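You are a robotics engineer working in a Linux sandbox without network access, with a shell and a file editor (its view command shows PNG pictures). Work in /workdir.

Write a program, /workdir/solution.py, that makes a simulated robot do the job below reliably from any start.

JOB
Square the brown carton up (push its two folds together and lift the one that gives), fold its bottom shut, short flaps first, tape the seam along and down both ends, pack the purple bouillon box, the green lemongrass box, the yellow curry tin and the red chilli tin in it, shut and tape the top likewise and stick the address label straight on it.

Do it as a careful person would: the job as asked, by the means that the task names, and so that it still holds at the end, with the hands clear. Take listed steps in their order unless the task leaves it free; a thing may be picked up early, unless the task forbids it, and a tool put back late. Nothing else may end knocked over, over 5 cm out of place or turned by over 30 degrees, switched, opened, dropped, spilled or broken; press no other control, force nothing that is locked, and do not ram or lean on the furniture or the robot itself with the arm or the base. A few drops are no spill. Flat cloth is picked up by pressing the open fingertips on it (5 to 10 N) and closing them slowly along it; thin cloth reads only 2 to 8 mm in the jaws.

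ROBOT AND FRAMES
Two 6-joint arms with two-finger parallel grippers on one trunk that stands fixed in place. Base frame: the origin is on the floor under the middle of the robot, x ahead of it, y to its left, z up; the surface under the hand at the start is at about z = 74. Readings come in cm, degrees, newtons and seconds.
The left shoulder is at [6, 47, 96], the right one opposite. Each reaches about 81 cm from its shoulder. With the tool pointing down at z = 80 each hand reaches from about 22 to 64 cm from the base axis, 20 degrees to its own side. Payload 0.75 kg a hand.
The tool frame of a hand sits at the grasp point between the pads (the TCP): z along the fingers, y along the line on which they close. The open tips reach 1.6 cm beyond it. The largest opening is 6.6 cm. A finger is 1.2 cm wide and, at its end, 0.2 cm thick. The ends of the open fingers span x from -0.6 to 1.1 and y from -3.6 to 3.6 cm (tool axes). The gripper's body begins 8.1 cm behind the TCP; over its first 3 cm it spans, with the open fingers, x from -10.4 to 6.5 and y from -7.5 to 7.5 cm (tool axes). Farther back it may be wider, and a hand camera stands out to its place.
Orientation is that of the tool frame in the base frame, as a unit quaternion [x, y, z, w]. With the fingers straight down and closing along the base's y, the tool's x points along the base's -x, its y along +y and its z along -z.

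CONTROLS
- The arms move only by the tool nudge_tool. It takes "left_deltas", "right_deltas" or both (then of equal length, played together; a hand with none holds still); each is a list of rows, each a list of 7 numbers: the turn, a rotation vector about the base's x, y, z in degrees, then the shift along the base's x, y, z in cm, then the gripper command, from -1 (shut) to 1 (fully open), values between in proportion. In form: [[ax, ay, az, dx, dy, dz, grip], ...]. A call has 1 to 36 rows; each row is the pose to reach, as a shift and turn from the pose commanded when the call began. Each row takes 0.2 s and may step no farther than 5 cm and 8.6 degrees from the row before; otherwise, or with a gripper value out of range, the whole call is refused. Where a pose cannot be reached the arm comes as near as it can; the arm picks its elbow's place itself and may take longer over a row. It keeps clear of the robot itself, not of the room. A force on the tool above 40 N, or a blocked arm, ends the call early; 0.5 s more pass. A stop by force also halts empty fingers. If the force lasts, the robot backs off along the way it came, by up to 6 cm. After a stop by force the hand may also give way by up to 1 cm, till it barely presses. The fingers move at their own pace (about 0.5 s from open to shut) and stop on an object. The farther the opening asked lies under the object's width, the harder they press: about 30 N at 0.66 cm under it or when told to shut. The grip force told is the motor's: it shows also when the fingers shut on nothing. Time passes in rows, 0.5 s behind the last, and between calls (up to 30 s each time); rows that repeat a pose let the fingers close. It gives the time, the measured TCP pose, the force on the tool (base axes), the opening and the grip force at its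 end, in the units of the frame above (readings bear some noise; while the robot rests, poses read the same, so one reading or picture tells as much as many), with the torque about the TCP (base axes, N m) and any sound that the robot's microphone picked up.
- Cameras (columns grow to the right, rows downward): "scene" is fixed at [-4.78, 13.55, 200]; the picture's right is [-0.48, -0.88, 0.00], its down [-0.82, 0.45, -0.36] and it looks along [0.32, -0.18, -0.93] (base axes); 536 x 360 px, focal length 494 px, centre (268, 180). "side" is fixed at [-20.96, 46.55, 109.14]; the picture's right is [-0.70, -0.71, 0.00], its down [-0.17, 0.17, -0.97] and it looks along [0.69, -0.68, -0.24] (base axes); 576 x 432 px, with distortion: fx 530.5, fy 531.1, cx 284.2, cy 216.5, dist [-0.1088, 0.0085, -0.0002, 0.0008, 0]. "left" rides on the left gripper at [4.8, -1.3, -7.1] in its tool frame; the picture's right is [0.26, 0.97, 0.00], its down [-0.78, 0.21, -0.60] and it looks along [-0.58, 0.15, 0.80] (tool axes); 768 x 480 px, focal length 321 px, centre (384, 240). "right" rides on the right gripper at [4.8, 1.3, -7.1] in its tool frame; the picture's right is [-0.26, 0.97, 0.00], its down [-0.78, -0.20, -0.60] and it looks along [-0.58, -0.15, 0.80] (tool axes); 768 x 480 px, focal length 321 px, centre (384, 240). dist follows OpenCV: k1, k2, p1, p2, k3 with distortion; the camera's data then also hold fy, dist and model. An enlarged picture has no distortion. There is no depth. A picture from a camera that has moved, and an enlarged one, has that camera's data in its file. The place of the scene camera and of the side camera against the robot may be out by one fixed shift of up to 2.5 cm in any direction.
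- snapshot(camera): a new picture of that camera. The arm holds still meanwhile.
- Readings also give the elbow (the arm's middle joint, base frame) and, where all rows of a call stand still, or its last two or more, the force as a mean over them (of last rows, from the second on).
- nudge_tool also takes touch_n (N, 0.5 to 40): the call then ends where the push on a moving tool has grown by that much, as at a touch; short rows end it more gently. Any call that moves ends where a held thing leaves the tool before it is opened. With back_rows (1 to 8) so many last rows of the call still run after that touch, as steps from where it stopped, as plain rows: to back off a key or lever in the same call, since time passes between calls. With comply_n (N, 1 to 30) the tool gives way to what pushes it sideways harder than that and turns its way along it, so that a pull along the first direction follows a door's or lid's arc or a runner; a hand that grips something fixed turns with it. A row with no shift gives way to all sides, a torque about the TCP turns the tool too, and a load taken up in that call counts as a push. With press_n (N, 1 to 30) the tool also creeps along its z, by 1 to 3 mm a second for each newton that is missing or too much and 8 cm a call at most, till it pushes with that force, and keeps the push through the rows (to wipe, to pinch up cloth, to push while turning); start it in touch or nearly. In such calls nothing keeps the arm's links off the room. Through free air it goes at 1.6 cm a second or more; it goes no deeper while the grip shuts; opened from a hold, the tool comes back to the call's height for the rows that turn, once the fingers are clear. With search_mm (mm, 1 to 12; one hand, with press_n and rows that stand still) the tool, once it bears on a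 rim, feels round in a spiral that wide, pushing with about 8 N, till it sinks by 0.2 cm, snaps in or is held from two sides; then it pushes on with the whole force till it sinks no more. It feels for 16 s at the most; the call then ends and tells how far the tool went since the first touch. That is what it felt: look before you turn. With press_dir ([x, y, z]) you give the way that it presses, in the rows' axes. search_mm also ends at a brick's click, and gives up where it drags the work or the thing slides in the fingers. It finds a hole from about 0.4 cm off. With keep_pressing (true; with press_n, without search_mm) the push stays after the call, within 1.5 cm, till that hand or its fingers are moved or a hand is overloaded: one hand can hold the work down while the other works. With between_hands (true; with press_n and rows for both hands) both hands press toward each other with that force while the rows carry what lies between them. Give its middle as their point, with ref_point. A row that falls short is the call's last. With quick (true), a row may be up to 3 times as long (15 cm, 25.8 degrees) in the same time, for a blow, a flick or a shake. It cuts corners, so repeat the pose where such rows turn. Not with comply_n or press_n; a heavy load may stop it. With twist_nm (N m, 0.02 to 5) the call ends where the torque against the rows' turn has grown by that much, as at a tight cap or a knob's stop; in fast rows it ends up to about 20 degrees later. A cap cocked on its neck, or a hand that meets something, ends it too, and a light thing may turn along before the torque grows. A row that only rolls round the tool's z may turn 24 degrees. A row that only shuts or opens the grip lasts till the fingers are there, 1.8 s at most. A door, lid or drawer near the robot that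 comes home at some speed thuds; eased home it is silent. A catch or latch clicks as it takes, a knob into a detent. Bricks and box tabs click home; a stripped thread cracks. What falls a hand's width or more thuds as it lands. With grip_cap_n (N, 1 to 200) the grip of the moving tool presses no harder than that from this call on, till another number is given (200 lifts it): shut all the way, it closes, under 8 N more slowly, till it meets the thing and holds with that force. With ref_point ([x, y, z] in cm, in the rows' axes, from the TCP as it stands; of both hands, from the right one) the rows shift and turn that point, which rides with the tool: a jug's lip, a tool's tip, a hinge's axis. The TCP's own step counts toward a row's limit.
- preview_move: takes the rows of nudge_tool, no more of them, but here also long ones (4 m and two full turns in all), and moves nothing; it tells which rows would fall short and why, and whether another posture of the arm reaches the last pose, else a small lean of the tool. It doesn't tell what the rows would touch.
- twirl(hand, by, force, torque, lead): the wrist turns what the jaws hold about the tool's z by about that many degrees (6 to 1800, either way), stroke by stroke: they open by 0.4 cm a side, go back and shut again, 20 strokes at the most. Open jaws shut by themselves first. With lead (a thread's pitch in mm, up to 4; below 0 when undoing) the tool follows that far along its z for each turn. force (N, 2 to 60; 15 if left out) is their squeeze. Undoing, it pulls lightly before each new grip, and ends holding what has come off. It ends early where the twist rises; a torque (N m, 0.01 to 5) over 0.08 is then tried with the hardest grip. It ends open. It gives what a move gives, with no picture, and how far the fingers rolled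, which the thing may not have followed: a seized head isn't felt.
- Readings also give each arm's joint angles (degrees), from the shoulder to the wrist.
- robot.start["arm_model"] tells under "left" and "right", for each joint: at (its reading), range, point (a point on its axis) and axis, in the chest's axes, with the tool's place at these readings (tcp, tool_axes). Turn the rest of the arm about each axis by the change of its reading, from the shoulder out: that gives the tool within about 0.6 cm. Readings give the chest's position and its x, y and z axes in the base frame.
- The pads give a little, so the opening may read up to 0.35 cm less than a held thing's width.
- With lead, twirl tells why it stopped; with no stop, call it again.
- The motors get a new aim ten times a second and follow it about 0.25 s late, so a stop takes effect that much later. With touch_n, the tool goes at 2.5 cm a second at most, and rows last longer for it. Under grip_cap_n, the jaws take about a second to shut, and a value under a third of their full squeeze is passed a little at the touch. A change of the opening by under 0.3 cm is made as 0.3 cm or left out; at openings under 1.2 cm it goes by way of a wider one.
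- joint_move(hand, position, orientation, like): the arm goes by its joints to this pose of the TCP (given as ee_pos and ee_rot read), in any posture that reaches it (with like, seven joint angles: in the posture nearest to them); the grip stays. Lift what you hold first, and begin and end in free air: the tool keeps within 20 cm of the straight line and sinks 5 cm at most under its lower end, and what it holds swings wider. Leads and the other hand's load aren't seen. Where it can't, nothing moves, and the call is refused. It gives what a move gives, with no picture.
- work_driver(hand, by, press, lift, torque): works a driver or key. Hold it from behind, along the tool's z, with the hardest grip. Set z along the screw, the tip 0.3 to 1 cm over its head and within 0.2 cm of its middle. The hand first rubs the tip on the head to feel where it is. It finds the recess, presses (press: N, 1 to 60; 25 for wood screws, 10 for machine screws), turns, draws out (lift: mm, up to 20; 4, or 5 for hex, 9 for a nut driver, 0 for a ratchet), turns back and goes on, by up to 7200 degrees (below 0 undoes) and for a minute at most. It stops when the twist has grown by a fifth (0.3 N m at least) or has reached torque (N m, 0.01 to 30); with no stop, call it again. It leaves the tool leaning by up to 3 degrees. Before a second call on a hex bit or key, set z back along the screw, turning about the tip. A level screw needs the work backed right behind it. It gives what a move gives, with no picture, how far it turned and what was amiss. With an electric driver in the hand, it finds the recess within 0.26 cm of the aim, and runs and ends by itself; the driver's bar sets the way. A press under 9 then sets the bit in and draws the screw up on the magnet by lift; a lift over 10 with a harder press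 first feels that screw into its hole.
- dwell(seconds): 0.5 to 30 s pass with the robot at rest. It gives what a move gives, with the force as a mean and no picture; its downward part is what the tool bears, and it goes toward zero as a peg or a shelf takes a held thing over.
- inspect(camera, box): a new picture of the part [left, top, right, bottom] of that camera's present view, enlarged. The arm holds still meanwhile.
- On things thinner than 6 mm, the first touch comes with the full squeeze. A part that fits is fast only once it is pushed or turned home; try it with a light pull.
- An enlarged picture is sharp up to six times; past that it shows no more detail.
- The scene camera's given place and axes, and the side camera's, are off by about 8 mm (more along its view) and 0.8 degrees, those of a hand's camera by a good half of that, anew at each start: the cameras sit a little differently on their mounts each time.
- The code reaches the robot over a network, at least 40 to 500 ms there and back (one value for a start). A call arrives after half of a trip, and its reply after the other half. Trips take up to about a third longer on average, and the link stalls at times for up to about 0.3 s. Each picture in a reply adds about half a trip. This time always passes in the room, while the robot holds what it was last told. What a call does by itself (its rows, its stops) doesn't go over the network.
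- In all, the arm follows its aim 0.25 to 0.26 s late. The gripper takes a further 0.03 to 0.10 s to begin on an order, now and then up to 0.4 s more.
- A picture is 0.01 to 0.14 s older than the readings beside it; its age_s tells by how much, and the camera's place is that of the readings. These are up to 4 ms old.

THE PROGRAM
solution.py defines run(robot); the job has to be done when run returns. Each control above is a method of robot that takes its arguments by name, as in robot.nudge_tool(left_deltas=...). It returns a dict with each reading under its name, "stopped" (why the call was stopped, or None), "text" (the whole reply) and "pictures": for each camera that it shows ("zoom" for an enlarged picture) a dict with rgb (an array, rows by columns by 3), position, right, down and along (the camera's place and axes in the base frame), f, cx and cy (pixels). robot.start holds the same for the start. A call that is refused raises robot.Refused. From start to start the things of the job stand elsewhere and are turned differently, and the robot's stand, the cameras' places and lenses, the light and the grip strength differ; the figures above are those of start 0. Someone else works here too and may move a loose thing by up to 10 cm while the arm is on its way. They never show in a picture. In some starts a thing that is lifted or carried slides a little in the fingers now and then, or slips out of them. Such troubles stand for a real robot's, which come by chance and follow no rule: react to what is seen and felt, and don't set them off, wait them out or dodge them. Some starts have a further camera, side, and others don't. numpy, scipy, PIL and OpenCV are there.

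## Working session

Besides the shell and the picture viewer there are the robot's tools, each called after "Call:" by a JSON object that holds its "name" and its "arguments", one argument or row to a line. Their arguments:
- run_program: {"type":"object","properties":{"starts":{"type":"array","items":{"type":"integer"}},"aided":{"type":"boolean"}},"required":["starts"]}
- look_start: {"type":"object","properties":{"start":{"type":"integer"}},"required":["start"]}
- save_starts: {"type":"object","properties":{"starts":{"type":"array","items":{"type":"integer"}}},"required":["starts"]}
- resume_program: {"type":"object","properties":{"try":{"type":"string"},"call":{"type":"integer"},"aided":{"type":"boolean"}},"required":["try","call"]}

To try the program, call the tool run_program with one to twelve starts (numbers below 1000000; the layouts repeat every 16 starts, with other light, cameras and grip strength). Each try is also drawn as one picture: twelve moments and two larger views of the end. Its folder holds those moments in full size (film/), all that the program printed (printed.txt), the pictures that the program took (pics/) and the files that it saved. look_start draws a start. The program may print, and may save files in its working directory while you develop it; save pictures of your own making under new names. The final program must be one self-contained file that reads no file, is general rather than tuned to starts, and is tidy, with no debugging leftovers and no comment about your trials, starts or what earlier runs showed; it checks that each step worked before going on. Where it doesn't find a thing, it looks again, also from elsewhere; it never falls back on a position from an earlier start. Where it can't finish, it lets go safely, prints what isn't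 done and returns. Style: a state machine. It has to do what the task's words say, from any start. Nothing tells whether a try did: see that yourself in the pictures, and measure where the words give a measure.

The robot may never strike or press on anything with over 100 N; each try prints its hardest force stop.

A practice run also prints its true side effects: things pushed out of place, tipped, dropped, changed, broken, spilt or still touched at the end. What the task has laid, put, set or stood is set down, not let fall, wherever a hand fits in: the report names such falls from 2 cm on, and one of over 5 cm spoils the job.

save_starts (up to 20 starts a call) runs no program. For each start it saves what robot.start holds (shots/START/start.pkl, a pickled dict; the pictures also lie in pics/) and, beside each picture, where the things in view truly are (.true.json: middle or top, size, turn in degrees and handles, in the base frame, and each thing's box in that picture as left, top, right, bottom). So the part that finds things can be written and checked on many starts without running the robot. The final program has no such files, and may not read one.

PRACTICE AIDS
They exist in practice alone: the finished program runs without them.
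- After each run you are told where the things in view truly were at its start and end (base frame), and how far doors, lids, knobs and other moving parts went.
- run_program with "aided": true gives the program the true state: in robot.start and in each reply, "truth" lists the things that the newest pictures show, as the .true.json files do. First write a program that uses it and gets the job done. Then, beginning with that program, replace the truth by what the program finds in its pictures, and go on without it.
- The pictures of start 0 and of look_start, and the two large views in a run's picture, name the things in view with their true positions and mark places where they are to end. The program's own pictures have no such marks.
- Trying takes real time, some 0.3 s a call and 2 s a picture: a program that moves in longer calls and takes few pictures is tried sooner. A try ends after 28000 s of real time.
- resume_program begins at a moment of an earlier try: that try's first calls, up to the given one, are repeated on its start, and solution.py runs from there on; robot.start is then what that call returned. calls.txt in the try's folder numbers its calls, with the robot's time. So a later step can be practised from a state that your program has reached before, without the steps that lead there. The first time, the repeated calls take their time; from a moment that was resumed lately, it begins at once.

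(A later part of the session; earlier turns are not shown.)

```bash
cd /workdir && wc src/* && cat src/p6_job.py
```

```text
  163   615  4088 src/p1_geometry.py
  335  2119 16232 src/p2_arms.py
  270  1921 14791 src/p3_vision.py
  205  1456 10066 src/p4_things.py
  208  1124  9736 src/p5_bench.py
  727  4680 38876 src/p6_job.py
 1908 11915 93789 total


# ------------------------------------------------------------------- the job

TASKS = ('square the carton', 'fold its bottom', 'tape its bottom', 'pack the goods', 'fold its top', 'tape its top', 'stick the label on')
PINCH_U, SCOOP_TILT, SCOOP_DEPTH, TUBE = 13.0, 50, 2.3, 25.2
TAPE_PUSH = 8.5


class Job(Bench):
    """Each state is a method that does one step, checks it and names the next state."""

    # Where to go on after trouble in a state, if not in the same one.
    AFTER_TROUBLE = dict(calibrate='survey', stand_up='make_room', square='make_room', long_flaps='short_flaps',
                         fetch_gun='review', tape='review', return_gun='review', check_tape='review')

    def __init__(self, robot):
        super().__init__(robot)
        self.done, self.depth, self.gun_home, self.gun_grip, self.sag = 0, None, None, None, None

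    def run(self, state='survey'):
        troubles = []
        while state:
            try:
                state = getattr(self, state)()
            except (Trouble, self.hands.robot.Refused) as trouble:
                print(f'{state}: {trouble}')
                troubles.append((state, self.done, len(self.packed)))
                self.let_go()
                if troubles.count(troubles[-1]) > 4 or len(troubles) > 20:
                    print('Not done: ' + ', '.join(TASKS[self.done:]) + '.')
                    return
                state = self.AFTER_TROUBLE.get(state, state)
        print('The carton is packed, taped and labelled.')

    def let_go(self):
        """Put down what is held, open the hands and take them away; each part is tried whatever the others do."""
        def clear(arm):
            arm.held = np.zeros((0, 3))
            arm.goal = arm.pose
            arm.grip(min(OPEN, arm.width + 2.5), grip_cap_n=200)
            if self.hands.room(arm, arm.q) < 3:
                back = shifted(arm.goal, -4 * arm.goal[:3, 2])
                arm.move([back, shifted(back, Z * 6)], cm=1.5, loaded=True)
        put_back, self.put_back = self.put_back, None
        for step in [put_back] * bool(put_back) + [lambda: clear(self.right), lambda: clear(self.left),
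                                                   lambda: self.park(self.right), lambda: self.park(self.left)]:
            try:
                step()
            except (Trouble, self.hands.robot.Refused) as trouble:
                print(f'while letting go: {trouble}')

    # Looking round

    def survey(self):
        self.eyes.forget()
        self.hands.obstacles = {'unseen': [block(np.eye(4), (19, 85), (-100, 100), (0, 84))]}
        self.park(self.left, self.right)
        for view in self.views(self.flat.region, self.hands.arms):
            place = self.flat.seek(view)
            if place is not None:
                self.eyes.errors[30:] = place
                if self.eyes.calibrate(view if view.arm else self.eyes.scene(at(on_table(*place), FLAT_CARTON), 9), FLAT_CARTON):
                    return 'calibrate'
        raise Trouble('did not find the flat carton')

    def calibrate(self):
        """Picture the carton from widely different postures, which shows each joint's offset."""
        middle, rng = at(on_table(*self.eyes.errors[30:]), (7.5, 0, 0)), self.hands.rng
        for arm in self.hands.arms:
            postures = []
            while len(postures) < 40:
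                eye = middle + rng.uniform((max(-24, 21 - middle[0]), -25, 22), (14, 25, 38)) + Y * 8 * arm.sign
                T = arm.look_pose(eye, middle + rng.normal(0, (4, 4, 0)), heading(rng.uniform(0, 360)) + Z * rng.uniform(-0.3, 0.5))
                postures += [q for q in arm.postures(T) if arm.margin(q) > 8 and abs(q[3]) < 120 and self.hands.room(arm, q) > 5][:1]
            spread, chosen = np.array(postures) * (1, 1, 1, 0.6, 1, 0.3), [0]
            while len(chosen) < 9:
                chosen.append(int(np.linalg.norm(spread[:, None] - spread[chosen], axis=2).min(1).argmax()))
            fitted = 0
            while chosen:
                k = min(chosen, key=lambda k: np.abs(postures[k] - arm.q).sum())
                chosen.remove(k)
                arm.travel(postures[k])
                self.hands.call('dwell', seconds=0.5)
                fitted += self.eyes.calibrate(self.eyes.hand(arm), FLAT_CARTON)
            self.park(arm)
            if fitted < 6:
                raise Trouble(f'the {arm.side} camera\'s pictures of the carton do not agree')
        return 'take_stock'

    def take_stock(self):
        for things in ([self.flat], self.goods + [self.label], [self.gun]):
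            self.locate(things, self.hands.arms)
        del self.hands.obstacles['unseen']
        self.edge = min(thing.points[:, 0].min() for thing in self.goods + [self.flat])
        self.work = V(np.clip(self.edge + 11.5, 40, 41), -14.5, -46)
        return 'make_room'

    # Squaring the carton

    @staticmethod
    def scoop_pose(T, v, z):
        return T @ tip_pose(aim(tilt(Y, SCOOP_TILT), X), V(PINCH_U, v, z), 3.5)

    @staticmethod
    def raising(T, table, *stages):
        """Tool poses under the carton's near edge, by its angle, by how far its far edge has slid on and by the opening."""
        return [T @ pose(aim(tilt(Y, min(SCOOP_TILT, 88 - a)), X), V(PINCH_U, 12.7 + slid, table + 0.5) - TUBE * V(0, cosd(a), -sind(a)))
                @ pose(p=(0, -width / 2, SCOOP_DEPTH - TIP)) for a, slid, width in stages]

    def scoop_path(self, T):
        return [self.scoop_pose(T, -13.8, z) for z in (8, 0)] + self.raising(T, 0, (5, 0, OPEN), (45, 1, 0), (88, -13, 0))

    def holding_down(self, T, blocks):
        """The left hand's way down onto the flat carton, as near to the right hand as it reaches, or None."""
        for x, y in ((4, 2), (0, 0), (-2, -4), (-5, -4), (-8, -4), (-8, -9)):
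            p = at(T, (x, y, 1.2))
            for lean in (25, 35, 44):
                path = [tip_pose(aim(tilt((p - self.left.shoulder) * (1, 1, 0), lean), -Z), p + Z * z) for z in (7, 0)]
                if self.hands.allows(self.left, path, blocks, OPEN):
                    return path
        return None

    def sweep(self, place):
        """Places that the flat carton passes on its way to a new one."""
        return [place_of(blend(self.flat.posed(self.flat.place) @ pose(p=7.5 * X), on_table(*place) @ pose(p=7.5 * X), t) @ pose(p=-7.5 * X))
                for t in np.linspace(0, 1, 5)]

    def in_the_way(self, blocks):
        return [good for good in self.goods if distance(blocks, at(good.pose, good.hull)).min() < 0.4]

    def scoop_place(self):
        """The nearest place of the flat carton at which the right hand has room to scoop it up."""
        rim = grid(*self.flat.extents[0][:2], (1, 1), 9)[::9]
        fixed, now = self.gun.blocks() + self.label.blocks(), at(self.flat.pose, rim)
        low, high = np.minimum(now.min(0), (0, -49, 0)), np.maximum(now.max(0), (63, 20, 99))
        room = min(0.8, distance(fixed, now).min() - 0.05)
        moves = [(np.hypot(x, y) + 0.3 * abs(a), x, y, a) for x in np.arange(-9, 18, 1.5) for y in np.arange(-12, 13, 1.5) for a in range(-24, 41, 4)]
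        best = None
        for cost, x, y, a in sorted(moves):
            if best and cost > best[0]:
                break
            middle = at(self.flat.pose, 7.5 * X) + (x, y, 0)
            place = place_of(pose(turn(Z, self.flat.place[2] + a), middle) @ pose(p=-7.5 * X))
            T, spare = on_table(*place), 0.9 * (cost > 0)
            start = self.scoop_pose(T, -13.8, 0)
            hand = at(start, self.right.shapes[-1])
            if min(start[0, 3] - self.edge + 1.5, distance(FURNITURE[1:], hand).min() + 0.3, distance(fixed, hand).min() - 0.5) < spare:
                continue
            if self.right.plan(self.scoop_path(T))[0] < 5 + spare * 3 or not self.holding_down(shifted(T, -Y * spare), fixed):
                continue
            way = self.sweep(place)
            swept = np.vstack([at(on_table(*p), rim) for p in way])
            if distance(fixed, swept).min() > room and (swept >= low - 0.1).all() and (swept <= high + 0.1).all():
                blocks = [b for p in way[1:] if cost > 0 for b in self.flat.blocks(p)] + [block(T, (2, 22), (-28, -12), (0, 5))]
                cost += 7 * len(self.in_the_way(blocks))
                if not best or cost < best[0]:
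                    best = cost, place, blocks
        if not best:
            raise Trouble('no room to pick the carton up')
        return best[1:]

    def make_room(self):
        """Clear the goods from where the carton is worked on, and draw it to where it can be picked up."""
        self.park(self.left, self.right)
        self.locate([self.flat] + self.goods, self.hands.arms)
        place, needed = self.scoop_place()
        needed += [block(on_table(*self.work), (-15, 15), (-15, 15), (0, 18), 15)]
        blocking = self.in_the_way(needed) or [good for good in self.goods if not self.gettable(good, good.place)]
        if blocking:
            if not any(self.move_aside(good, needed) for good in blocking):
                raise Trouble('no free place for the goods')
            return 'make_room'
        if norm(place - self.flat.place) < 0.1:
            return 'stand_up'
        arm, old = self.right, self.flat.place
        away = bearing(at(self.flat.pose, 7.5 * X) - arm.shoulder) - old[2]
        K = tip_pose(aim(tilt(heading(away), 15), -heading(away)), V(7.5, 0, 1.0))
        arm.grip(OPEN, hold=0)
        arm.goto([shifted(self.flat.pose @ K, Z * 6), on_table(*place) @ K])
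        self.sight(self.flat, arm)
        arm.move(shifted(self.flat.pose @ K, Z * 1.0))
        arm.feel(-Z, 3)
        sink = arm.goal[2, 3] - (self.flat.pose @ K)[2, 3] - 0.3
        arm.move([shifted(on_table(*p) @ K, Z * sink) for p in self.sweep(place)], cm=1, deg=3, loaded=True)
        arm.shift(Z * 7, loaded=True)
        self.park(arm)
        self.locate([self.flat], self.hands.arms)
        if norm(self.flat.place - place) > 0.7 * norm(old - place) + 0.7:
            raise Trouble('the carton did not follow the hand')
        return 'make_room'

    def stand_up(self):
        """While the left hand holds the carton down, slide a finger under its back flap; raise it on its far edge and grip it."""
        left, arm = self.hands.arms
        self.hands.move({}, {left: OPEN, arm: OPEN}, hold=0)
        arm.goto(self.scoop_path(self.flat.pose))
        self.sight(self.flat, arm)
        T = self.flat.pose
        hold = self.holding_down(T, self.hands.blocks(['carton']))
        if not hold:
            raise Trouble('no place to hold the carton down')
        left.goto(hold)
        self.hands.move({left: shifted(hold[1], Z * 0.8), arm: self.scoop_pose(T, -13.8, 1.0)}, cm=2)
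        left.feel(-Z, 3.5)
        left.shift(-Z * 0.7, loaded=True)
        table = at(arm.feel(-Z, 3), (0, 3.5, TIP))[2] - TABLE
        arm.move([self.scoop_pose(T, v, table + z) for v, z in ((-13.8, 0.25), (-12.0, 0.35), (-10.7, 1.0))], cm=0.35, loaded=True)
        if arm.lag @ T[:3, 1] > 1:
            raise Trouble('the finger did not get under the flap')
        left.shift(Z * 8, loaded=True)
        self.park(left)
        stages = [(a, a / 45, np.interp(a, (10, 38, 42), (OPEN, 1.3, 0))) for a in np.linspace(6, 44, 20)]
        stages += stages[-1:] * 3
        arm.play(self.raising(T, table, *stages), [width for *_, width in stages], loaded=True)
        if not 0.06 < arm.width < 0.55:
            raise Trouble('the back flap is not between the fingers')
        arm.move(self.raising(T, table, (60, -3, 0), (75, -8, 0), (88, -13, 0)), cm=2, loaded=True, carrying=True)
        arm.shift(Z * (TABLE + TUBE - SCOOP_DEPTH - 0.2 - arm.tip[2]), cm=0.5, loaded=True)
        arm.grip(1.4)
        arm.shift(-Z * 1.5, cm=0.5, loaded=True)
        arm.grip(0, hold=2)
        if arm.width < 0.06:
            raise Trouble('missed the flap')
        self.depth = TABLE + TUBE - arm.tip[2]
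        del self.hands.obstacles['carton']
        return 'square'

    def square(self):
        """With the carton in the air, push its left fold round until the creases stay square; then set it down."""
        left, right = self.hands.arms
        tip_level = TABLE + TUBE - self.depth
        back = pose(turn(Z, -45), (43, -11, TABLE + 7))
        held = lambda T: T @ tip_pose(aim(-Z, X), Z * (tip_level - TABLE))
        right.move([shifted(blend(right.goal, held(back), 0.15), Z * 5), held(back)], carrying=True)
        self.hands.obstacles['carton'] = [block(back, (-25, 14), (-1.5, 1.5), (0, TUBE))]

        def post(angle, off=0.0):
            along, out = -heading(angle), heading(angle + 90)
            pointing = -60 + 0.45 * (wrap(bearing(-out) - 45) + 60)
            return tip_pose(aim(heading(pointing), -Z), at(back, -9 * X + 11 * along + (0.4 + off) * out + Z * (TUBE - 9)))
        left.grip(0, hold=0)
        left.goto([shifted(post(0, 8), Z * 6), post(0, 6)] + [post(a) for a in range(0, 140, 20)])
        left.move([post(0, 6), post(0, 1)])
        self.box, first = Box((0, 0, -45), 88, False), 0
        for _ in range(3):
            left.move([post(a) for a in np.linspace(first, 152, 12)], cm=2, hold=5, loaded=True)
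            left.move([post(a) for a in np.linspace(152, 85, 6)[1:]] + [post(80, 3)], loaded=True)
            first = 80
        left.move(post(80, 8))
        down = on_table(*self.work) @ pose(p=(-2, 7.68, 0))
        self.hands.move({left: shifted(left.goal, V(-3, 14, 4)), right: held(down)}, cm=1.5, loaded=True)
        right.grip(4)
        right.move(down @ tip_pose(aim(tilt(Y, 20), X), Z * (TUBE + 3)), loaded=True)
        self.box = Box(self.work, 88, False)
        self.note(self.box)
        self.park(left, right)
        self.see_box()
        if abs(self.box.state[3] - 90) > 9:
            raise Trouble('the carton is not square')
        self.done = 1
        return 'short_flaps'

    # Folding

    def pinch_flap(self, arm, k, x, leans, goal=None, angles=()):
        """Take hold of a flap in a way that lets the hand carry the carton to a goal and turn the flap to the angles.
        Gives the tool's pose in the hinge's frame as a function of the flap's angle."""
        hinge, a0 = self.box.hinge(k), self.box.flaps[k]
        then = hinge if goal is None else on_table(*goal) @ inv(self.box.pose) @ hinge
        path = lambda how: ([hinge @ flap_pinch(a0, *how, r, x) for r in (10.5, 5.3)]
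                            + [then @ flap_pinch(a, *how, 5.3, x) for a in (a0, *angles)])
        how = arm.choose([(camera, lean) for camera in (1, -1) for lean in leans], path)
        arm.grip(5, hold=0)
        arm.goto(path(how))
        self.see_box(arm)
        arm.move(self.box.hinge(k) @ flap_pinch(self.box.flaps[k], *how, 5.3, x), cm=1.5)
< truncated lines 286-444 >
...a x: at(tool @ nudged(x, np.zeros(3)) @ G, GUN_TAPE)
        start = likeliest(views, 'tape', model, [V(0, 0, 0, 0, a, 0) for a in (sorted(range(-24, 25, 2), key=abs) if wide else [0])])
        fit = Fit(views, 'tape', model, start, (0.6, 0.3, 0.6, 1.5, 3, 1.5), 16)
        if fit.share < 0.25 or fit.count < 30:
            raise Trouble('cannot see how the gun hangs')
        self.gun_grip = inv(nudged(fit.x, np.zeros(3)) @ G)
        self.right.held = at(inv(self.gun_grip), GUN_TAPE.reshape(-1, 3)[::3])

    def roll(self, *waypoints, borne=False, cm=0.6, deg=3):
        """Move the roller through places given as for with_gun; unless the carton bears it, note the arm's sag."""
        self.right.move([shifted(self.with_gun(*w), Z * self.sag) for w in waypoints], cm=cm, deg=deg, loaded=True, carrying=True)
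        if not borne:
            self.sag = self.right.lag[2]

    def bear(self, x, z, lean):
        """Press the roller on an end wall until the wrist feels enough to make the tape stick; gives the push."""
        arm, way, axis = self.right, -np.sign(x), self.box.pose[:3, 1]
        self.roll((x - way, z, lean), cm=1)
        free, push = arm.moment @ axis, TAPE_PUSH
        for _ in range(3):
            self.roll((x, z, lean, way * push), cm=0.8)
            felt = way * (arm.moment @ axis - free) / (arm.pose[2, 3] - TABLE - self.box.top - z)
            LOG('    felt', felt, 'push', push, 'lag', self.box.pose[:3, :3].T @ arm.lag)
            if felt > TAPE_PUSH - 0.8:
                break
            push += 1
        return way * push

    def tape(self):
        """Roll the tape up the right wall, along the seam and down the left wall, then tip the blade into it."""
        left, right = self.hands.arms
        top, end = self.box.pose @ pose(p=Z * self.box.top), 11 + BOARD + 1.2
        left.shift(-Z * 1.2, cm=1, loaded=True)
        self.roll((end + 2.5, -4, -30), cm=1.5)
        push = self.bear(end, -5.3, -30)
        self.roll((end, -2, -30, push))
        self.roll((end, 0.3, -30, push), (end - 0.5, 2.5, -15), (10, 2.2, 5), borne=True, deg=4)
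        self.roll((10, -1, 5), (1, -1, 5), borne=True)
        brace = lambda camera, y, z: top @ tip_pose(aim(tilt(V(0.45, -1, 0), 52), camera * V(1, 0.45, 0)), V(-4, y, z), camera * OPEN / 2)
        way = lambda camera: [brace(camera, 11, 7), brace(camera, 8, 2.5), brace(camera, 5.3, 1.2), brace(camera, 5.8, -3.3)]
        left.move([shifted(left.goal, Z * 8), shifted(left.goal, top[:3, :3] @ V(-4, 6, 11))], OPEN, cm=1.5, loaded=True)
        camera = left.choose((1, -1), way)
        left.goto(way(camera))
        left.move(way(camera)[1:], cm=1.2, loaded=True)
        self.roll((-10.2, -1, 8), (-10.2, 1.8, 8), borne=True)
        self.roll((-end - 0.5, 1.8, 58), (-end - 1, -0.8, 58), cm=2, deg=5)
        self.roll((-end, -0.8, 58, 7), (-end - 1, -1, 58), borne=True, cm=0.8)
        push = self.bear(-end, -2.4, 58)
        self.roll((-end, -5.3, 58, push))
        for lean in (40, 32, 24):
            self.roll((-end, -5.3, lean, push / 2), borne=True)
            if 'snap' in self.hands.heard:
                break
        self.roll((-14.5, -4.5, 35), (-15, 2.5, 42), cm=1.5, deg=6)
        left.move(way(camera)[2::-1], loaded=True)
        return 'return_gun'

    def lay_gun(self):
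        """Set the gun's nose on the table where it lay, and lower the handle."""
        arm, home = self.right, self.gun_home
        if arm.width < 1.4:
            raise Trouble('the gun has slipped from the hand')
        x = at(inv(self.box.pose), at(arm.pose @ inv(self.gun_grip), ROLLER))[0]
        out = min(4, 46 - norm((home[:3, 3] - arm.shoulder)[:2]))
        lay = [shifted(home, home[:3, 0] * s + Z * (z - 3)) for s, z in
               ((out, 26), (out, 19.5), (out - 3.4, 16.3), (out - 6.5, 12), ((out - 6.5) / 2, 7.3), (0, 3.2))]
        over = [self.with_gun(max(x, -11), 4, 25 * (x < 0)), self.with_gun(max(x, 0), 4, 0), self.with_gun(14, 4, 0)]
        arm.move(over + self.gun_lift(home)[-2:2:-1] + lay[:1], deg=8, loaded=True, carrying=True)
        arm.move(lay[1:], cm=1.5, loaded=True, carrying=True)
        arm.held = np.zeros((0, 3))
        arm.grip(OPEN)
        arm.shift(Z * 11, loaded=True)
        self.gun.place = place_of(home @ pose(np.diag([1, -1, -1]), HANDLE * (-1, 1, 0)))
        self.note(self.gun)

    def return_gun(self):
        self.park(self.left)
        self.put_back = None
        self.lay_gun()
        self.park(self.right)
        self.locate([self.gun], [self.right])
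        return 'check_tape'

    def check_tape(self):
        box = self.box
        self.see_box()
        seam = at(box.pose, [(x, y, box.top) for x in np.arange(-10.5, 11, 0.5) for y in (-0.7, 0.7)])
        aside = box.pose[:3, 1] * 4.7
        shares = [coverage(self.eyes.scene(box.points), seam, aside)]
        self.hands.move({}, {arm: OPEN for arm in self.hands.arms}, hold=0)
        for arm in self.hands.arms:
            end = at(box.pose, [(-11.35 * arm.sign, y, box.top - z) for z in (0.8, 1.6, 2.4, 3.2) for y in (-0.7, 0.7)])
            sides = [box.pose[:3, :3] @ V(-x * arm.sign, y, 14) for x in (11, 16) for y in (-6, 0, 6)]
            shares.append(coverage(self.peek(arm, end.mean(0), sides), end, aside))
            self.park(arm)
        if None in shares or min(shares) < 0.85:
            raise Trouble('the tape does not cover the seam and both ends')
        self.done = 6 if box.upright else 3
        return 'stick_label' if box.upright else 'turn_over'

    def review(self):
        """After trouble with the taping: fold again if the flaps have opened, else hold the carton for another strip."""
        box, left = self.box, self.left
        self.see_box(unsure=(FRONT, BACK))
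        if box.flaps[[FRONT, BACK]].min() < 75:
            return 'long_flaps'
        press = lambda z: box.pose @ tip_pose(aim(tilt(X, 45), -X), V(-5, 0, box.top + z))
        left.grip(4.5, hold=0)
        left.goto([press(5), press(-3)])
        left.move(press(-3), cm=1, loaded=True)
        return 'fetch_gun'

    # Turning over and packing

    def turn_over(self):
        """Clasp two opposite edges, roll the carton over about the line between the hands and set it down."""
        box, corner = self.box, V(11.35 - 3.3 * sind(40), 3.3 * cosd(40) - 7.85, 0)
        spot, last = V(self.work[0], self.work[1] + 1.5), -88
        self.see_box()

        def clasp(arm, middle, line, roll, pitch, press):
            B = pose(turn(heading(line), roll) @ turn(Z, line - bearing(corner)), middle)
            inward = arm.sign * heading(-40)
            R = B[:3, :3] @ aim(inward, Z)
            return tip_pose(turn(np.cross(Z, R[:, 2]), 90 - pitch) @ R, at(B, -arm.sign * corner + inward * press))

        def legs(way):
            a, b, c = at(box.pose, Z * 11.5), V(43, -8, TABLE + 23), V(*spot, TABLE + 6.4)
            line = box.state[2] + bearing(corner)
            return [[(a + Z * 5, line, 0, 50, -5.5), (a, line, 0, 50, -4.5)], [(a, line, 0, 50, 1.3)],
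                    [(a + Z * 5, line, 0, 50, 1.3), (b, -85, 0, 90, 1.6)], [(b, -85, way * r, 90, 1.6) for r in range(30, 181, 30)],
                    [(c + Z * 7, last, 180, 50, 1.3), (c, last, 180, 50, 1.3)],
                    [(c, last, 180, 50, -1), (c + Z * 2, last, 180, 48, -4.5), (c + Z * 8, last, 180, 48, -7)]]
        path = lambda arm, way: [clasp(arm, *x) for leg in legs(way) for x in leg]
        way = max((1, -1), key=lambda way: min(arm.plan(path(arm, way))[0] for arm in self.hands.arms))
        self.hands.move({}, {arm: OPEN for arm in self.hands.arms}, hold=0)
        for arm in self.hands.arms:
            arm.goto(path(arm, way))
        self.see_box(*self.hands.arms)
        for k, (leg, cm) in enumerate(zip(legs(way), (2, 1, 2, 2, 1.5, 1.5))):
            self.hands.move({arm: [clasp(arm, *x) for x in leg] for arm in self.hands.arms}, cm=cm, deg=6, loaded=k > 0)
        self.box = Box((*spot, last + bearing(corner)), 90, True)
        self.note(self.box)
        return 'open_top'

    def open_top(self):
        """Bend the long flaps outward, so that the hand fits in."""
        left, right = self.hands.arms
        box = self.box
        self.park(left, right)
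        self.see_box(unsure=range(4))
        self.centre_box()
        pinches = {right: (FRONT, self.pinch_flap(right, FRONT, 3, (-30, -15, 0, 15, 30), angles=(-55,))),
                   left: (BACK, self.pinch_flap(left, BACK, 5, (45,), angles=(-55,)))}
        flare = lambda angles, r=5.3, **how: self.hands.move(
            {arm: [box.hinge(k) @ shifted(pinch(a, r), Y * min(0, a + 20) / 15 * (arm is left)) for a in angles]
             for arm, (k, pinch) in pinches.items()}, loaded=True, **how)
        flare((-20, -37, -55), deg=5, hold=6)
        flare((-37, -24))
        self.hands.move({}, {left: 4, right: 4}, loaded=True)
        flare((-24,), 12.5)
        box.flaps[[FRONT, BACK]] = -24
        self.note(box)
        self.park(left, right)
        self.see_box()
        if box.flaps[[FRONT, BACK]].max() > -14:
            raise Trouble('the top does not stay open')
        return 'pack'

    def packing_path(self, good, K, facing, roll):
        """Tool poses down into the carton: the boxes lie side by side in its middle, clear of the short flaps' swing,
        and each tin stands on a box. The hand rolls to reach a side while its body stays between the flaps."""
        under = next((g for g in self.packed if g.row == good.row), None) if good.round else None
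        x, y = at(inv(self.box.pose), under.pose[:3, 3])[:2] * (1, good.row) if under else (0, 3.25)
        path = []
        for z, share in ((19.5 - good.level, 0), (8, 0), (4, 1), (0, 1)):
            T = pose(turn(X, roll * good.row * share) @ turn(Z, facing - bearing(K[:3, 0])))
            foot = V(np.clip(x, -0.5, 0.5), np.clip(y, 3, 4) * good.row * share, good.level + z - at(T, good.hull)[:, 2].min())
            path.append(self.box.pose @ shifted(T, foot) @ K)
        return path

    def pack(self):
        arm, box, good = self.right, self.box, self.loose[0]
        self.park(self.left, self.right)
        self.see_box()
        if self.find_inside(good, arm, glance=True):
            return 'pack' if self.loose else 'short_flaps'
        self.locate(self.loose, self.hands.arms)
        grasps = list(self.packing_grasps(good, good.place))
        if not grasps:
            self.bring_in_reach(good)
            return 'pack'
        K = arm.choose(grasps, lambda K: [good.pose @ K])
        self.take(good, arm, K)
        good.level = self.floor_for(good)

        def worth(how):
            path = self.packing_path(good, K, *how)
            hand = np.vstack([at(T, arm.shapes[round(good.width + 1)]) for T in dense(path, 1.5)])
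            return min(distance(box.shell(), hand).min(), 1.5) - how[1] / 40 + min(arm.plan(path)[0], 5)
        try:
            how = max([(facing, roll) for facing in (0, 180) for roll in range(4, 21, 2)], key=worth)
            arm.goto(self.packing_path(good, K, *how))
            self.check_grip(good, arm)
            self.see_box(arm)
            path = self.packing_path(good, K, *how)
            arm.move(path[0])
            arm.settle(path[0], 1)
            path = [shifted(T, arm.lag) for T in path]
            arm.move(path[1], cm=2, carrying=True)
            arm.move(path[2:], cm=1.2, loaded=True, carrying=True)
        finally:
            good.level = 0.0
        self.release(good, arm)
        arm.move(path[2::-1], cm=2, loaded=True)
        if not self.find_inside(good, arm):
            raise Trouble(f'the {good.name} is not in the carton')
        return 'pack' if self.loose else 'short_flaps'

    def floor_for(self, good):
        return 2 * BOARD + sum(g.height for g in self.packed if g.row == good.row)

    def find_inside(self, good, arm, glance=False):
        """Look into the carton for a good; one that is found there counts as packed."""
        x, y = self.box.state[:2]
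        target = V(x, y, TABLE + 3)
        view = self.eyes.scene(self.box.points) if glance else self.peek(arm, target, [Z * 31 + heading(a) * 2 for a in (0, 180)])
        good.level = self.floor_for(good)
        place = good.seek(view, (x - 10, x + 10, y - 10, y + 10))
        if place is None or (np.abs(at(inv(self.box.pose), V(*place[:2], 0))[:2]) > (10, 6.5)).any():
            good.level = 0.0
            return False
        good.place = place
        good.fit([view], place)
        self.hands.obstacles.pop(good.name, None)
        self.packed.append(good)
        self.done = 3 if self.loose else 4
        return True

    # The label

    def stick_label(self):
        """Draw the label off its feeder, lay it along the back flap and dab it down with the other hand."""
        left, right = self.hands.arms
        box, label = self.box, self.label
        self.see_box()
        self.locate([label], self.hands.arms)
        flat_hand = aim(tilt(X, 65), -Y)
        end = lambda x, z=0.0: label.pose @ tip_pose(flat_hand, V(x - 5.7, 0, 7.5 + z))
        left.grip(3.5, hold=0)
        left.goto([end(-5, 3), end(-3), end(1.3), end(-8, 15)])
        self.sight(label, left)
        left.move(end(-2.5))
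        left.settle(end(-2.5), 1)
        left.shift(label.pose[:3, 0] * 3.8, cm=1)
        left.grip(0)
        left.move([end(-2, 1.5), end(-6, 6), end(-8, 15)], cm=0.9, loaded=True)
        top = lambda: box.pose @ pose(p=(0, 3, box.top))
        lay = lambda x, z: top() @ tip_pose(flat_hand, V(x, 0, z))
        dab = lambda x, z: top() @ tip_pose(aim(tilt(V(-1, 1, 0), 25), -Y), V(x, 0, z))
        right.grip(0, hold=0)
        right.goto([dab(11, 9), dab(3, 0), dab(-4, 0)])
        left.held = grid((-4, 4), (-7, 7), (2, 12), 3)
        left.goto([lay(-2.5, 13), lay(-4.4, 0.6)])
        self.see_box(right, needed=False)
        left.move(lay(-2.5, 11))
        left.move([lay(-2.5, 6.3), lay(-3.5, 4), lay(-4.4, 0.6)], cm=0.8, loaded=True)
        left.held = np.zeros((0, 3))
        right.move([dab(3.8, 3), dab(3.8, -0.6), dab(3.8, -0.6), dab(3.8, 1.5), dab(0, 1.5), dab(0, -0.6)], cm=1.2, loaded=True)
        left.grip(0.8)
        left.move(lay(-8, 1.2), cm=0.5, loaded=True)
        left.move(lay(-14, 6))
        for x in (-2.5, -4.6):
            right.move([shifted(right.goal, Z * 2.1), dab(x, 1.5), dab(x, -0.6)], cm=1.2, loaded=True)
        right.shift(Z * 8, loaded=True)
        self.park(left, right)
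        return 'check_label'

    def check_label(self):
        box, label = self.box, self.label
        self.see_box()
        label.level = box.top - 7.5
        if not label.fit([self.eyes.scene(box.points)], place_of(box.pose @ pose(p=3 * Y)), 2.0, 25):
            raise Trouble('the label is not on the carton')
        if abs(wrap(label.place[2] - box.state[2])) > 6:
            raise Trouble('the label is askew')
        self.done = 7
        return None


def run(robot):
    Job(robot).run()
```

```bash
cd /workdir && cat src/p2_arms.py
```

```text
# ---------------------------------------------------------------------- arms

LIMITS = np.array([[-175, 175], [-104, 70], [24, 178], [-175, 175], [-105, 126], [-175, 175]], float)
UPPER_ARM, FOREARM, HAND = np.hypot(6, 30), 30.0, 20.0
ELBOW_KINK = np.degrees(np.arctan2(6, 30))
TOOL_AXES = np.column_stack([-Z, Y, X])
PARKED = V(-40, -25, 120, 0, 50, 0)
FURNITURE = [block(np.eye(4), (-50, 150), (-150, 150), (0, TABLE)),
             block(np.eye(4), (-30, 19), (-150, 150), (0, 85)),
             block(np.eye(4), (19, 150), (-150, -56), (0, 83)),
             block(np.eye(4), (19, 150), (36, 150), (0, 83))]


def hand_points(sign, width):
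    """Points on the fingers, their rail, the wrist, the camera and its counterpart (tool frame)."""
    fingers = [(sx * (0.55 + 0.33 * d if d < 7 else 2.0), sy * (width / 2 + y), TIP - d)
               for d in (0, 1.5, 3, 4.5, 6.4, 8.5) for sx in (1, -1) for sy in (1, -1)
               for y in (0.07 * max(0, d - 1.5), min(2.6, 0.2 + 0.37 * d))]
    return np.vstack([fingers, grid((-3, 2.7), (-7.5, 7.5), (-11, -8.1), 4), grid((-3.5, 2), (-2.5, 2.5), (-22, -11), 3),
                      grid((4.3, 6.5), (-1.3 * sign - 1.2, -1.3 * sign + 1.2), (-9.5, -7)),
                      grid((-11.5, -5), (-2.3, 2.3), (-14, -9), 3)])


class Arm:
    """One arm. All of its poses and joint angles are true ones: the readings plus the calibrated offsets."""

    def __init__(self, hands, side):
        self.hands, self.side, self.sign = hands, side, 1 if side == 'left' else -1
        self.shoulder = V(6, 47 * self.sign, 96)
        self.base = [block(pose(p=self.shoulder), (-11, 11), (-11, 11), (-30, 14), 11)]
        self.offset = np.zeros(6)
        self.shapes = [hand_points(self.sign, w) for w in range(8)]
        self.held = np.zeros((0, 3))
        self.jaws = OPEN
        # Per big joint: the way it last ran, its sag and dead band, and the doubt about those two.
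        self.way = np.zeros(3)
        self.slack = np.array([[0, 0.12], [-0.5, 0.65], [-0.2, 0.38]])
        self.doubt = np.array([np.diag(d) for d in ((0.05, 0.005), (0.2, 0.05), (0.2, 0.03))])

    def read(self, reply):
        self.reading = np.delete(V(*reply[self.side + '_joint angles']), 2)
        self.read_pose = pose(Rotation.from_quat(reply[self.side + '_ee_rot']).as_matrix(), reply[self.side + '_ee_pos'])
        self.force = V(*reply[self.side + '_wrist_force'])
        self.moment = V(*reply[self.side + '_moment']) * 100
        self.width = reply[self.side + '_grip_width']

    def resume(self):
        """Take the present pose as the commanded one, as the robot does after a stop."""
        self.command, self.goal, self.way = self.read_pose, self.pose, np.zeros(3)

    @property
    def q(self):
        return self.reading + self.offset

    @property
    def pose(self):
        return self.correction(self.reading, self.offset) @ self.read_pose

    @property
    def tip(self):
        return at(self.pose, (0, 0, TIP))

    @property
    def lag(self):
        return self.goal[:3, 3] - self.pose[:3, 3]

    def correction(self, reading, offset):
        return self.forward(reading + offset) @ inv(self.forward(reading))

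    def chain(self, q):
        """Tool pose, elbow and wrist."""
        R = turn(Z, -self.sign * q[0]) @ turn(Y, q[1])
        elbow = self.shoulder + R @ V(6, 0, 30)
        R = R @ turn(Y, q[2] - 90)
        wrist = elbow + R[:, 0] * FOREARM
        R = R @ turn(X, -self.sign * q[3]) @ turn(Y, q[4]) @ turn(X, -self.sign * q[5])
        return pose(R @ TOOL_AXES, wrist + R[:, 0] * HAND), elbow, wrist

    def forward(self, q):
        return self.chain(q)[0]

    def postures(self, T):
        """Both wrist postures for a pose; out of reach the elbow lies beyond its limit."""
        w = T[:3, 3] - HAND * T[:3, 2] - self.shoulder
        d = np.clip(norm(w), 5, UPPER_ARM + FOREARM - 0.02)
        corner = lambda a, b, c: np.degrees(np.arccos((a * a + b * b - c * c) / (2 * a * b)))
        q1 = bearing((w[2], np.hypot(w[0], w[1]))) - corner(UPPER_ARM, d, FOREARM) - ELBOW_KINK
        q2 = 180 - corner(UPPER_ARM, FOREARM, d) + ELBOW_KINK
        R = (turn(Z, bearing(w)) @ turn(Y, q1 + q2 - 90)).T @ T[:3, :3] @ TOOL_AXES.T
        bend = np.degrees(np.arccos(np.clip(R[0, 0], -1, 1)))
        return [V(-self.sign * bearing(w), q1, q2, -self.sign * bearing((-f * R[2, 0], f * R[1, 0])), f * bend,
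                  -self.sign * bearing((f * R[0, 2], f * R[0, 1]))) for f in (1, -1)]

    def margin(self, q):
        """Degrees to the nearest joint limit or to the straight wrist."""
        q = q - self.offset
        return min((q - LIMITS[:, 0]).min(), (LIMITS[:, 1] - q).min(), abs(q[4]) - 6)

    def track(self, poses, q):
        """The joint angles that carry on from q through the poses."""
        out = []
        for T in poses:
            q = q + min((wrap(p - q) for p in self.postures(T)), key=lambda d: np.abs(d).sum())
            out.append(q)
        return out

    def plan(self, path):
        """The margin and the first joint angles of the best posture for a path."""
        poses = dense(path)
        ways = [(min(map(self.margin, self.track(poses, q))), q) for q in self.postures(path[0])]
        return max(ways, key=lambda w: min(w[0], 10) - np.abs(w[1] - self.q).sum() / 200)

    def choose(self, options, path_of):
        """Of several options the one whose path is followed best."""
        def worth(option):
            path = path_of(option)
            margin, q = self.plan(path)
            room = distance(FURNITURE[1:], np.vstack([at(T, self.shapes[-1]) for T in path])).min()
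            return min(margin, 12) + 4 * min(room - 1, 0) - np.abs(q - self.q).sum() / 100
        return max(options, key=worth)

    def look_pose(self, eye, target, up):
        """The tool pose that sets the camera at eye, looking at target."""
        R = aim(target - eye, up) @ aim(V(-0.58, 0.15 * self.sign, 0.8), X).T
        return pose(R, eye - R @ V(4.8, -1.3 * self.sign, -7.1))

    def body(self, q, width=None):
        """Points on the arm and on what it holds, and their radii."""
        T, elbow, wrist = self.chain(q)
        t = np.linspace(0, 1, 8)[:, None]
        links = np.vstack([wrist + t * (elbow - wrist), wrist + t[:3] * (T[:3, 3] - wrist), elbow + t[:5] * (self.shoulder - elbow)])
        hand = np.vstack([self.shapes[int(np.clip(round(self.width if width is None else width), 0, 7))], self.held])
        return np.vstack([at(T, hand), links]), np.r_[np.zeros(len(hand)), np.full(len(links), 3.5)]

    def lead(self, path):
        """Commands that carry the joints through their dead band onto the wanted poses."""
        track, out = self.track([self.goal] + path, self.q), []
        for before, q in zip(track, track[1:]):
            self.way = np.clip(self.way + (q - before)[:3] / 0.08, -1, 1)
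            T = self.forward(q - self.offset + np.r_[self.slack[:, 0] + self.slack[:, 1] * self.way, 0, 0, 0])
            last = out[-1] if out else self.command
            out.append(blend(last, T, 1 / max(1, *gap(last, T) / (4.9, 8.4))))
        return out

    def learn(self, before):
        """Update sag and dead band from where a free move came to rest."""
        now = self.postures(self.read_pose)[0]
        miss = self.postures(self.command)[0] - now
        for j in range(3):
            h = V(1, self.way[j])
            error = miss[j] - h @ self.slack[j]
            if abs(h[1]) == 1 and (self.reading[j] - before[j]) * h[1] > 0.3 and abs(error) < 1.2:
                P = self.doubt[j] + np.diag([0.02, 0.0005])
                gain = P @ h / (h @ P @ h + 0.04)
                self.slack[j] += gain * error
                self.doubt[j] = P - np.outer(gain, h @ P)

    def play(self, path, jaws, **how):
        self.hands.play({self: path}, {self: jaws}, **how)

    def move(self, path, jaws=None, **how):
        self.hands.move({self: path}, {} if jaws is None else {self: jaws}, **how)

    def shift(self, d, **how):
        self.move(shifted(self.goal, d), **how)

    def grip(self, jaws, hold=1, **how):
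        self.move(self.goal, jaws, hold=hold, loaded=True, **how)

    def settle(self, T, times=2):
        """Correct the goal until the hand truly stands at T."""
        for _ in range(times):
            error = T[:3, 3] - self.pose[:3, 3]
            if norm(error) > 0.12:
                self.shift(0.8 * error, loaded=True)

    def feel(self, d, most, step=0.35):
        """Step along d until the hand stays behind; gives its pose at the touch."""
        behind = np.clip(self.lag @ d, -0.2, 0.2)
        for _ in range(int(most / step) + 1):
            last = self.pose[:3, 3]
            self.shift(d * step, loaded=True)
            if (self.pose[:3, 3] - last) @ d < step / 2 and (self.lag @ d - behind > 0.45 or -self.force @ d > 11):
                return self.pose
        raise Trouble('felt nothing where a surface should be')

    def swing(self, q, splits=2):
        """Go to a posture by the joints."""
        T, like = self.forward(q - self.offset), np.insert(q - self.offset, 2, 0)
        try:
            reply = self.hands.call('joint_move', hand=self.side, position=T[:3, 3].tolist(), like=like.tolist(),
                                    orientation=Rotation.from_matrix(T[:3, :3]).as_quat().tolist())
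        except self.hands.robot.Refused:
            if not splits:
                raise Trouble('the arm found no way') from None
            for x in ((self.q + q) / 2, q):
                self.swing(x, splits - 1)
            return
        self.resume()
        self.doubt[:, 0, 0] += (0.02, 0.4, 0.2)
        if reply['stopped']:
            raise Trouble(reply['stopped'])
        self.command = T

    def travel(self, q):
        for x in self.hands.route(self, q):
            self.swing(x)

    def goto(self, path):
        """Go to the first pose of a path, clear of everything, in a posture that can follow the rest."""
        margin, q = self.plan(path)
        if margin < 0:
            raise Trouble(f'out of the {self.side} arm\'s reach')
        self.travel(q)


class Hands:
    """Both arms, and the obstacles that they keep clear of."""

    def __init__(self, robot):
        self.robot, self.obstacles, self.rng = robot, {}, np.random.default_rng(1)
        self.arms = self.left, self.right = Arm(self, 'left'), Arm(self, 'right')
        for arm in self.arms:
            arm.read(robot.start)
            arm.resume()

    def call(self, name, **args):
        reply = getattr(self.robot, name)(**args)
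        for arm in self.arms:
            if arm.side + '_ee_pos' in reply:
                arm.read(reply)
        return reply

    def play(self, paths, jaws=None, loaded=False, carrying=False, **options):
        """One row per pose. loaded: the hands bear on something. carrying: losing a held thing is trouble."""
        n = max(map(len, paths.values()))
        padded = lambda rows: (list(rows) + [rows[-1]] * n)[:n]
        paths = {arm: padded(path) for arm, path in paths.items()}
        jaws = {arm: padded(np.atleast_1d((jaws or {}).get(arm, arm.jaws))) for arm in paths}
        first, restarts, heard = 0, 0, ''
        while first < n:
            last, rows, before = min(n, first + 36), {}, {arm: arm.reading for arm in paths}
            for arm, path in paths.items():
                C, led = arm.command, arm.lead(path[first:last])
                rows[arm.side + '_deltas'] = [
                    np.r_[rotvec(T[:3, :3] @ C[:3, :3].T), T[:3, 3] - C[:3, 3], np.clip(2 * w / OPEN - 1, -1, 1)].tolist()
                    for T, w in zip(led, jaws[arm][first:last])]
                arm.command, arm.goal, arm.jaws = led[-1], path[last - 1], jaws[arm][last - 1]
            reply = self.call('nudge_tool', **rows, **options)
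            stopped, heard = reply['stopped'], heard + reply['text']
            for arm in paths:
                if stopped or 'short' in reply['text']:
                    arm.resume()
                elif not loaded:
                    arm.learn(before[arm])
            if stopped:
                if carrying or restarts > 1 or 'held thing' not in stopped:
                    raise Trouble(stopped)
                restarts += 1
                last = min(range(first, last), key=lambda i: sum(gap(paths[arm][i], arm.pose) @ (1, 0.25) for arm in paths))
            first = last
        self.heard = heard

    def move(self, goals, jaws=None, cm=3.0, deg=6.5, hold=1, **how):
        """Straight through each hand's waypoints, all hands in step."""
        goals = {arm: [arm.goal] + (g if isinstance(g, list) else [g]) for arm, g in goals.items()}
        for arm in jaws or {}:
            goals.setdefault(arm, [arm.goal, arm.goal])
        paths = {arm: [] for arm in goals}
        for i in range(max(map(len, goals.values())) - 1):
            legs = {arm: (g[min(i, len(g) - 1)], g[min(i + 1, len(g) - 1)]) for arm, g in goals.items()}
            n = max(steps_between(A, B, cm, deg) for A, B in legs.values())
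            for arm, (A, B) in legs.items():
                paths[arm] += [blend(A, B, (k + 1) / n) for k in range(n)]
        self.play({arm: path + path[-1:] * hold for arm, path in paths.items()}, jaws, **how)

    def blocks(self, skip=()):
        return [b for name, blocks in self.obstacles.items() if name not in skip for b in blocks]

    def room(self, arm, q, blocks=None, width=None):
        """Clearance of a posture from the furniture, the arm's own base and the blocks (by default all things)."""
        points, radii = arm.body(q, width)
        things = FURNITURE + (self.blocks() if blocks is None else blocks)
        return min((distance(things, points) - radii).min(), distance(arm.base, points[radii == 0]).min())

    def allows(self, arm, path, blocks=None, width=None, room=0.35):
        """Whether an arm can follow a path and has room at its waypoints."""
        if max(norm(T[:3, 3] - HAND * T[:3, 2] - arm.shoulder) for T in path) > UPPER_ARM + FOREARM - 1:
            return False
        margin, q = arm.plan(path)
        return margin > 4 and all(self.room(arm, x, blocks, width) > room for x in arm.track(path, q))

    def route(self, arm, b, want=3.0):
        """Joint waypoints to the posture b that keep clear of everything, the other arm included."""
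        other = self.left if arm is self.right else self.right
        peer, peer_radii = (x[::2] for x in other.body(other.q))
        a, rng = arm.q, self.rng

        def room(q):
            points, radii = arm.body(q)
            apart = np.linalg.norm(points[::2, None] - peer, axis=2) - radii[::2, None] - peer_radii
            return min(self.room(arm, q), apart.min() - 2)

        def clear(p, q, room_p, room_q):
            A, B = arm.forward(p)[:3, 3], arm.forward(q)[:3, 3]
            n = int(np.abs((q - p) * (1, 1, 1, 0.4, 0.5, 0.3)).max() / 3) + 2
            for t in sorted(np.arange(1, n) / n, key=lambda t: abs(t - 0.5)):
                x = p + (q - p) * t
                P = arm.forward(x)[:3, 3]
                if P[2] < min(A[2], B[2]) - 4 or norm(P - A - (B - A) * t) > 16:
                    return False
                if room(x) < min(want, room_p - 0.3 + 8 * t, room_q - 0.3 + 8 * (1 - t)):
                    return False
            return True

        ends = room(a), room(b)
        if clear(a, b, *ends):
            return [b]
        trees = [[a]], [[b]]
        for k in range(500):
            x = a + (b - a) * rng.uniform() + rng.normal(0, (14, 12, 14, 20, 20, 20)) * (0.5 + k / 150) - (8, 12, 0, 0, 0, 0)
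            if arm.margin(x) < 4 or room(x) < want + 0.5:
                continue
            links = []
            for tree, end in zip(trees, ends):
                near = sorted(tree[1:], key=lambda way: np.abs(way[-1] - x).sum())[:3]
                links.append(next((way for way in tree[:1] + near if clear(way[-1], x, end if len(way) == 1 else 9, 9)), None))
            if all(links):
                return links[0][1:] + [x] + links[1][::-1]
            for tree, way in zip(trees, links):
                if way:
                    tree.append(way + [x])
        raise Trouble(f'no free way for the {arm.side} arm')
```

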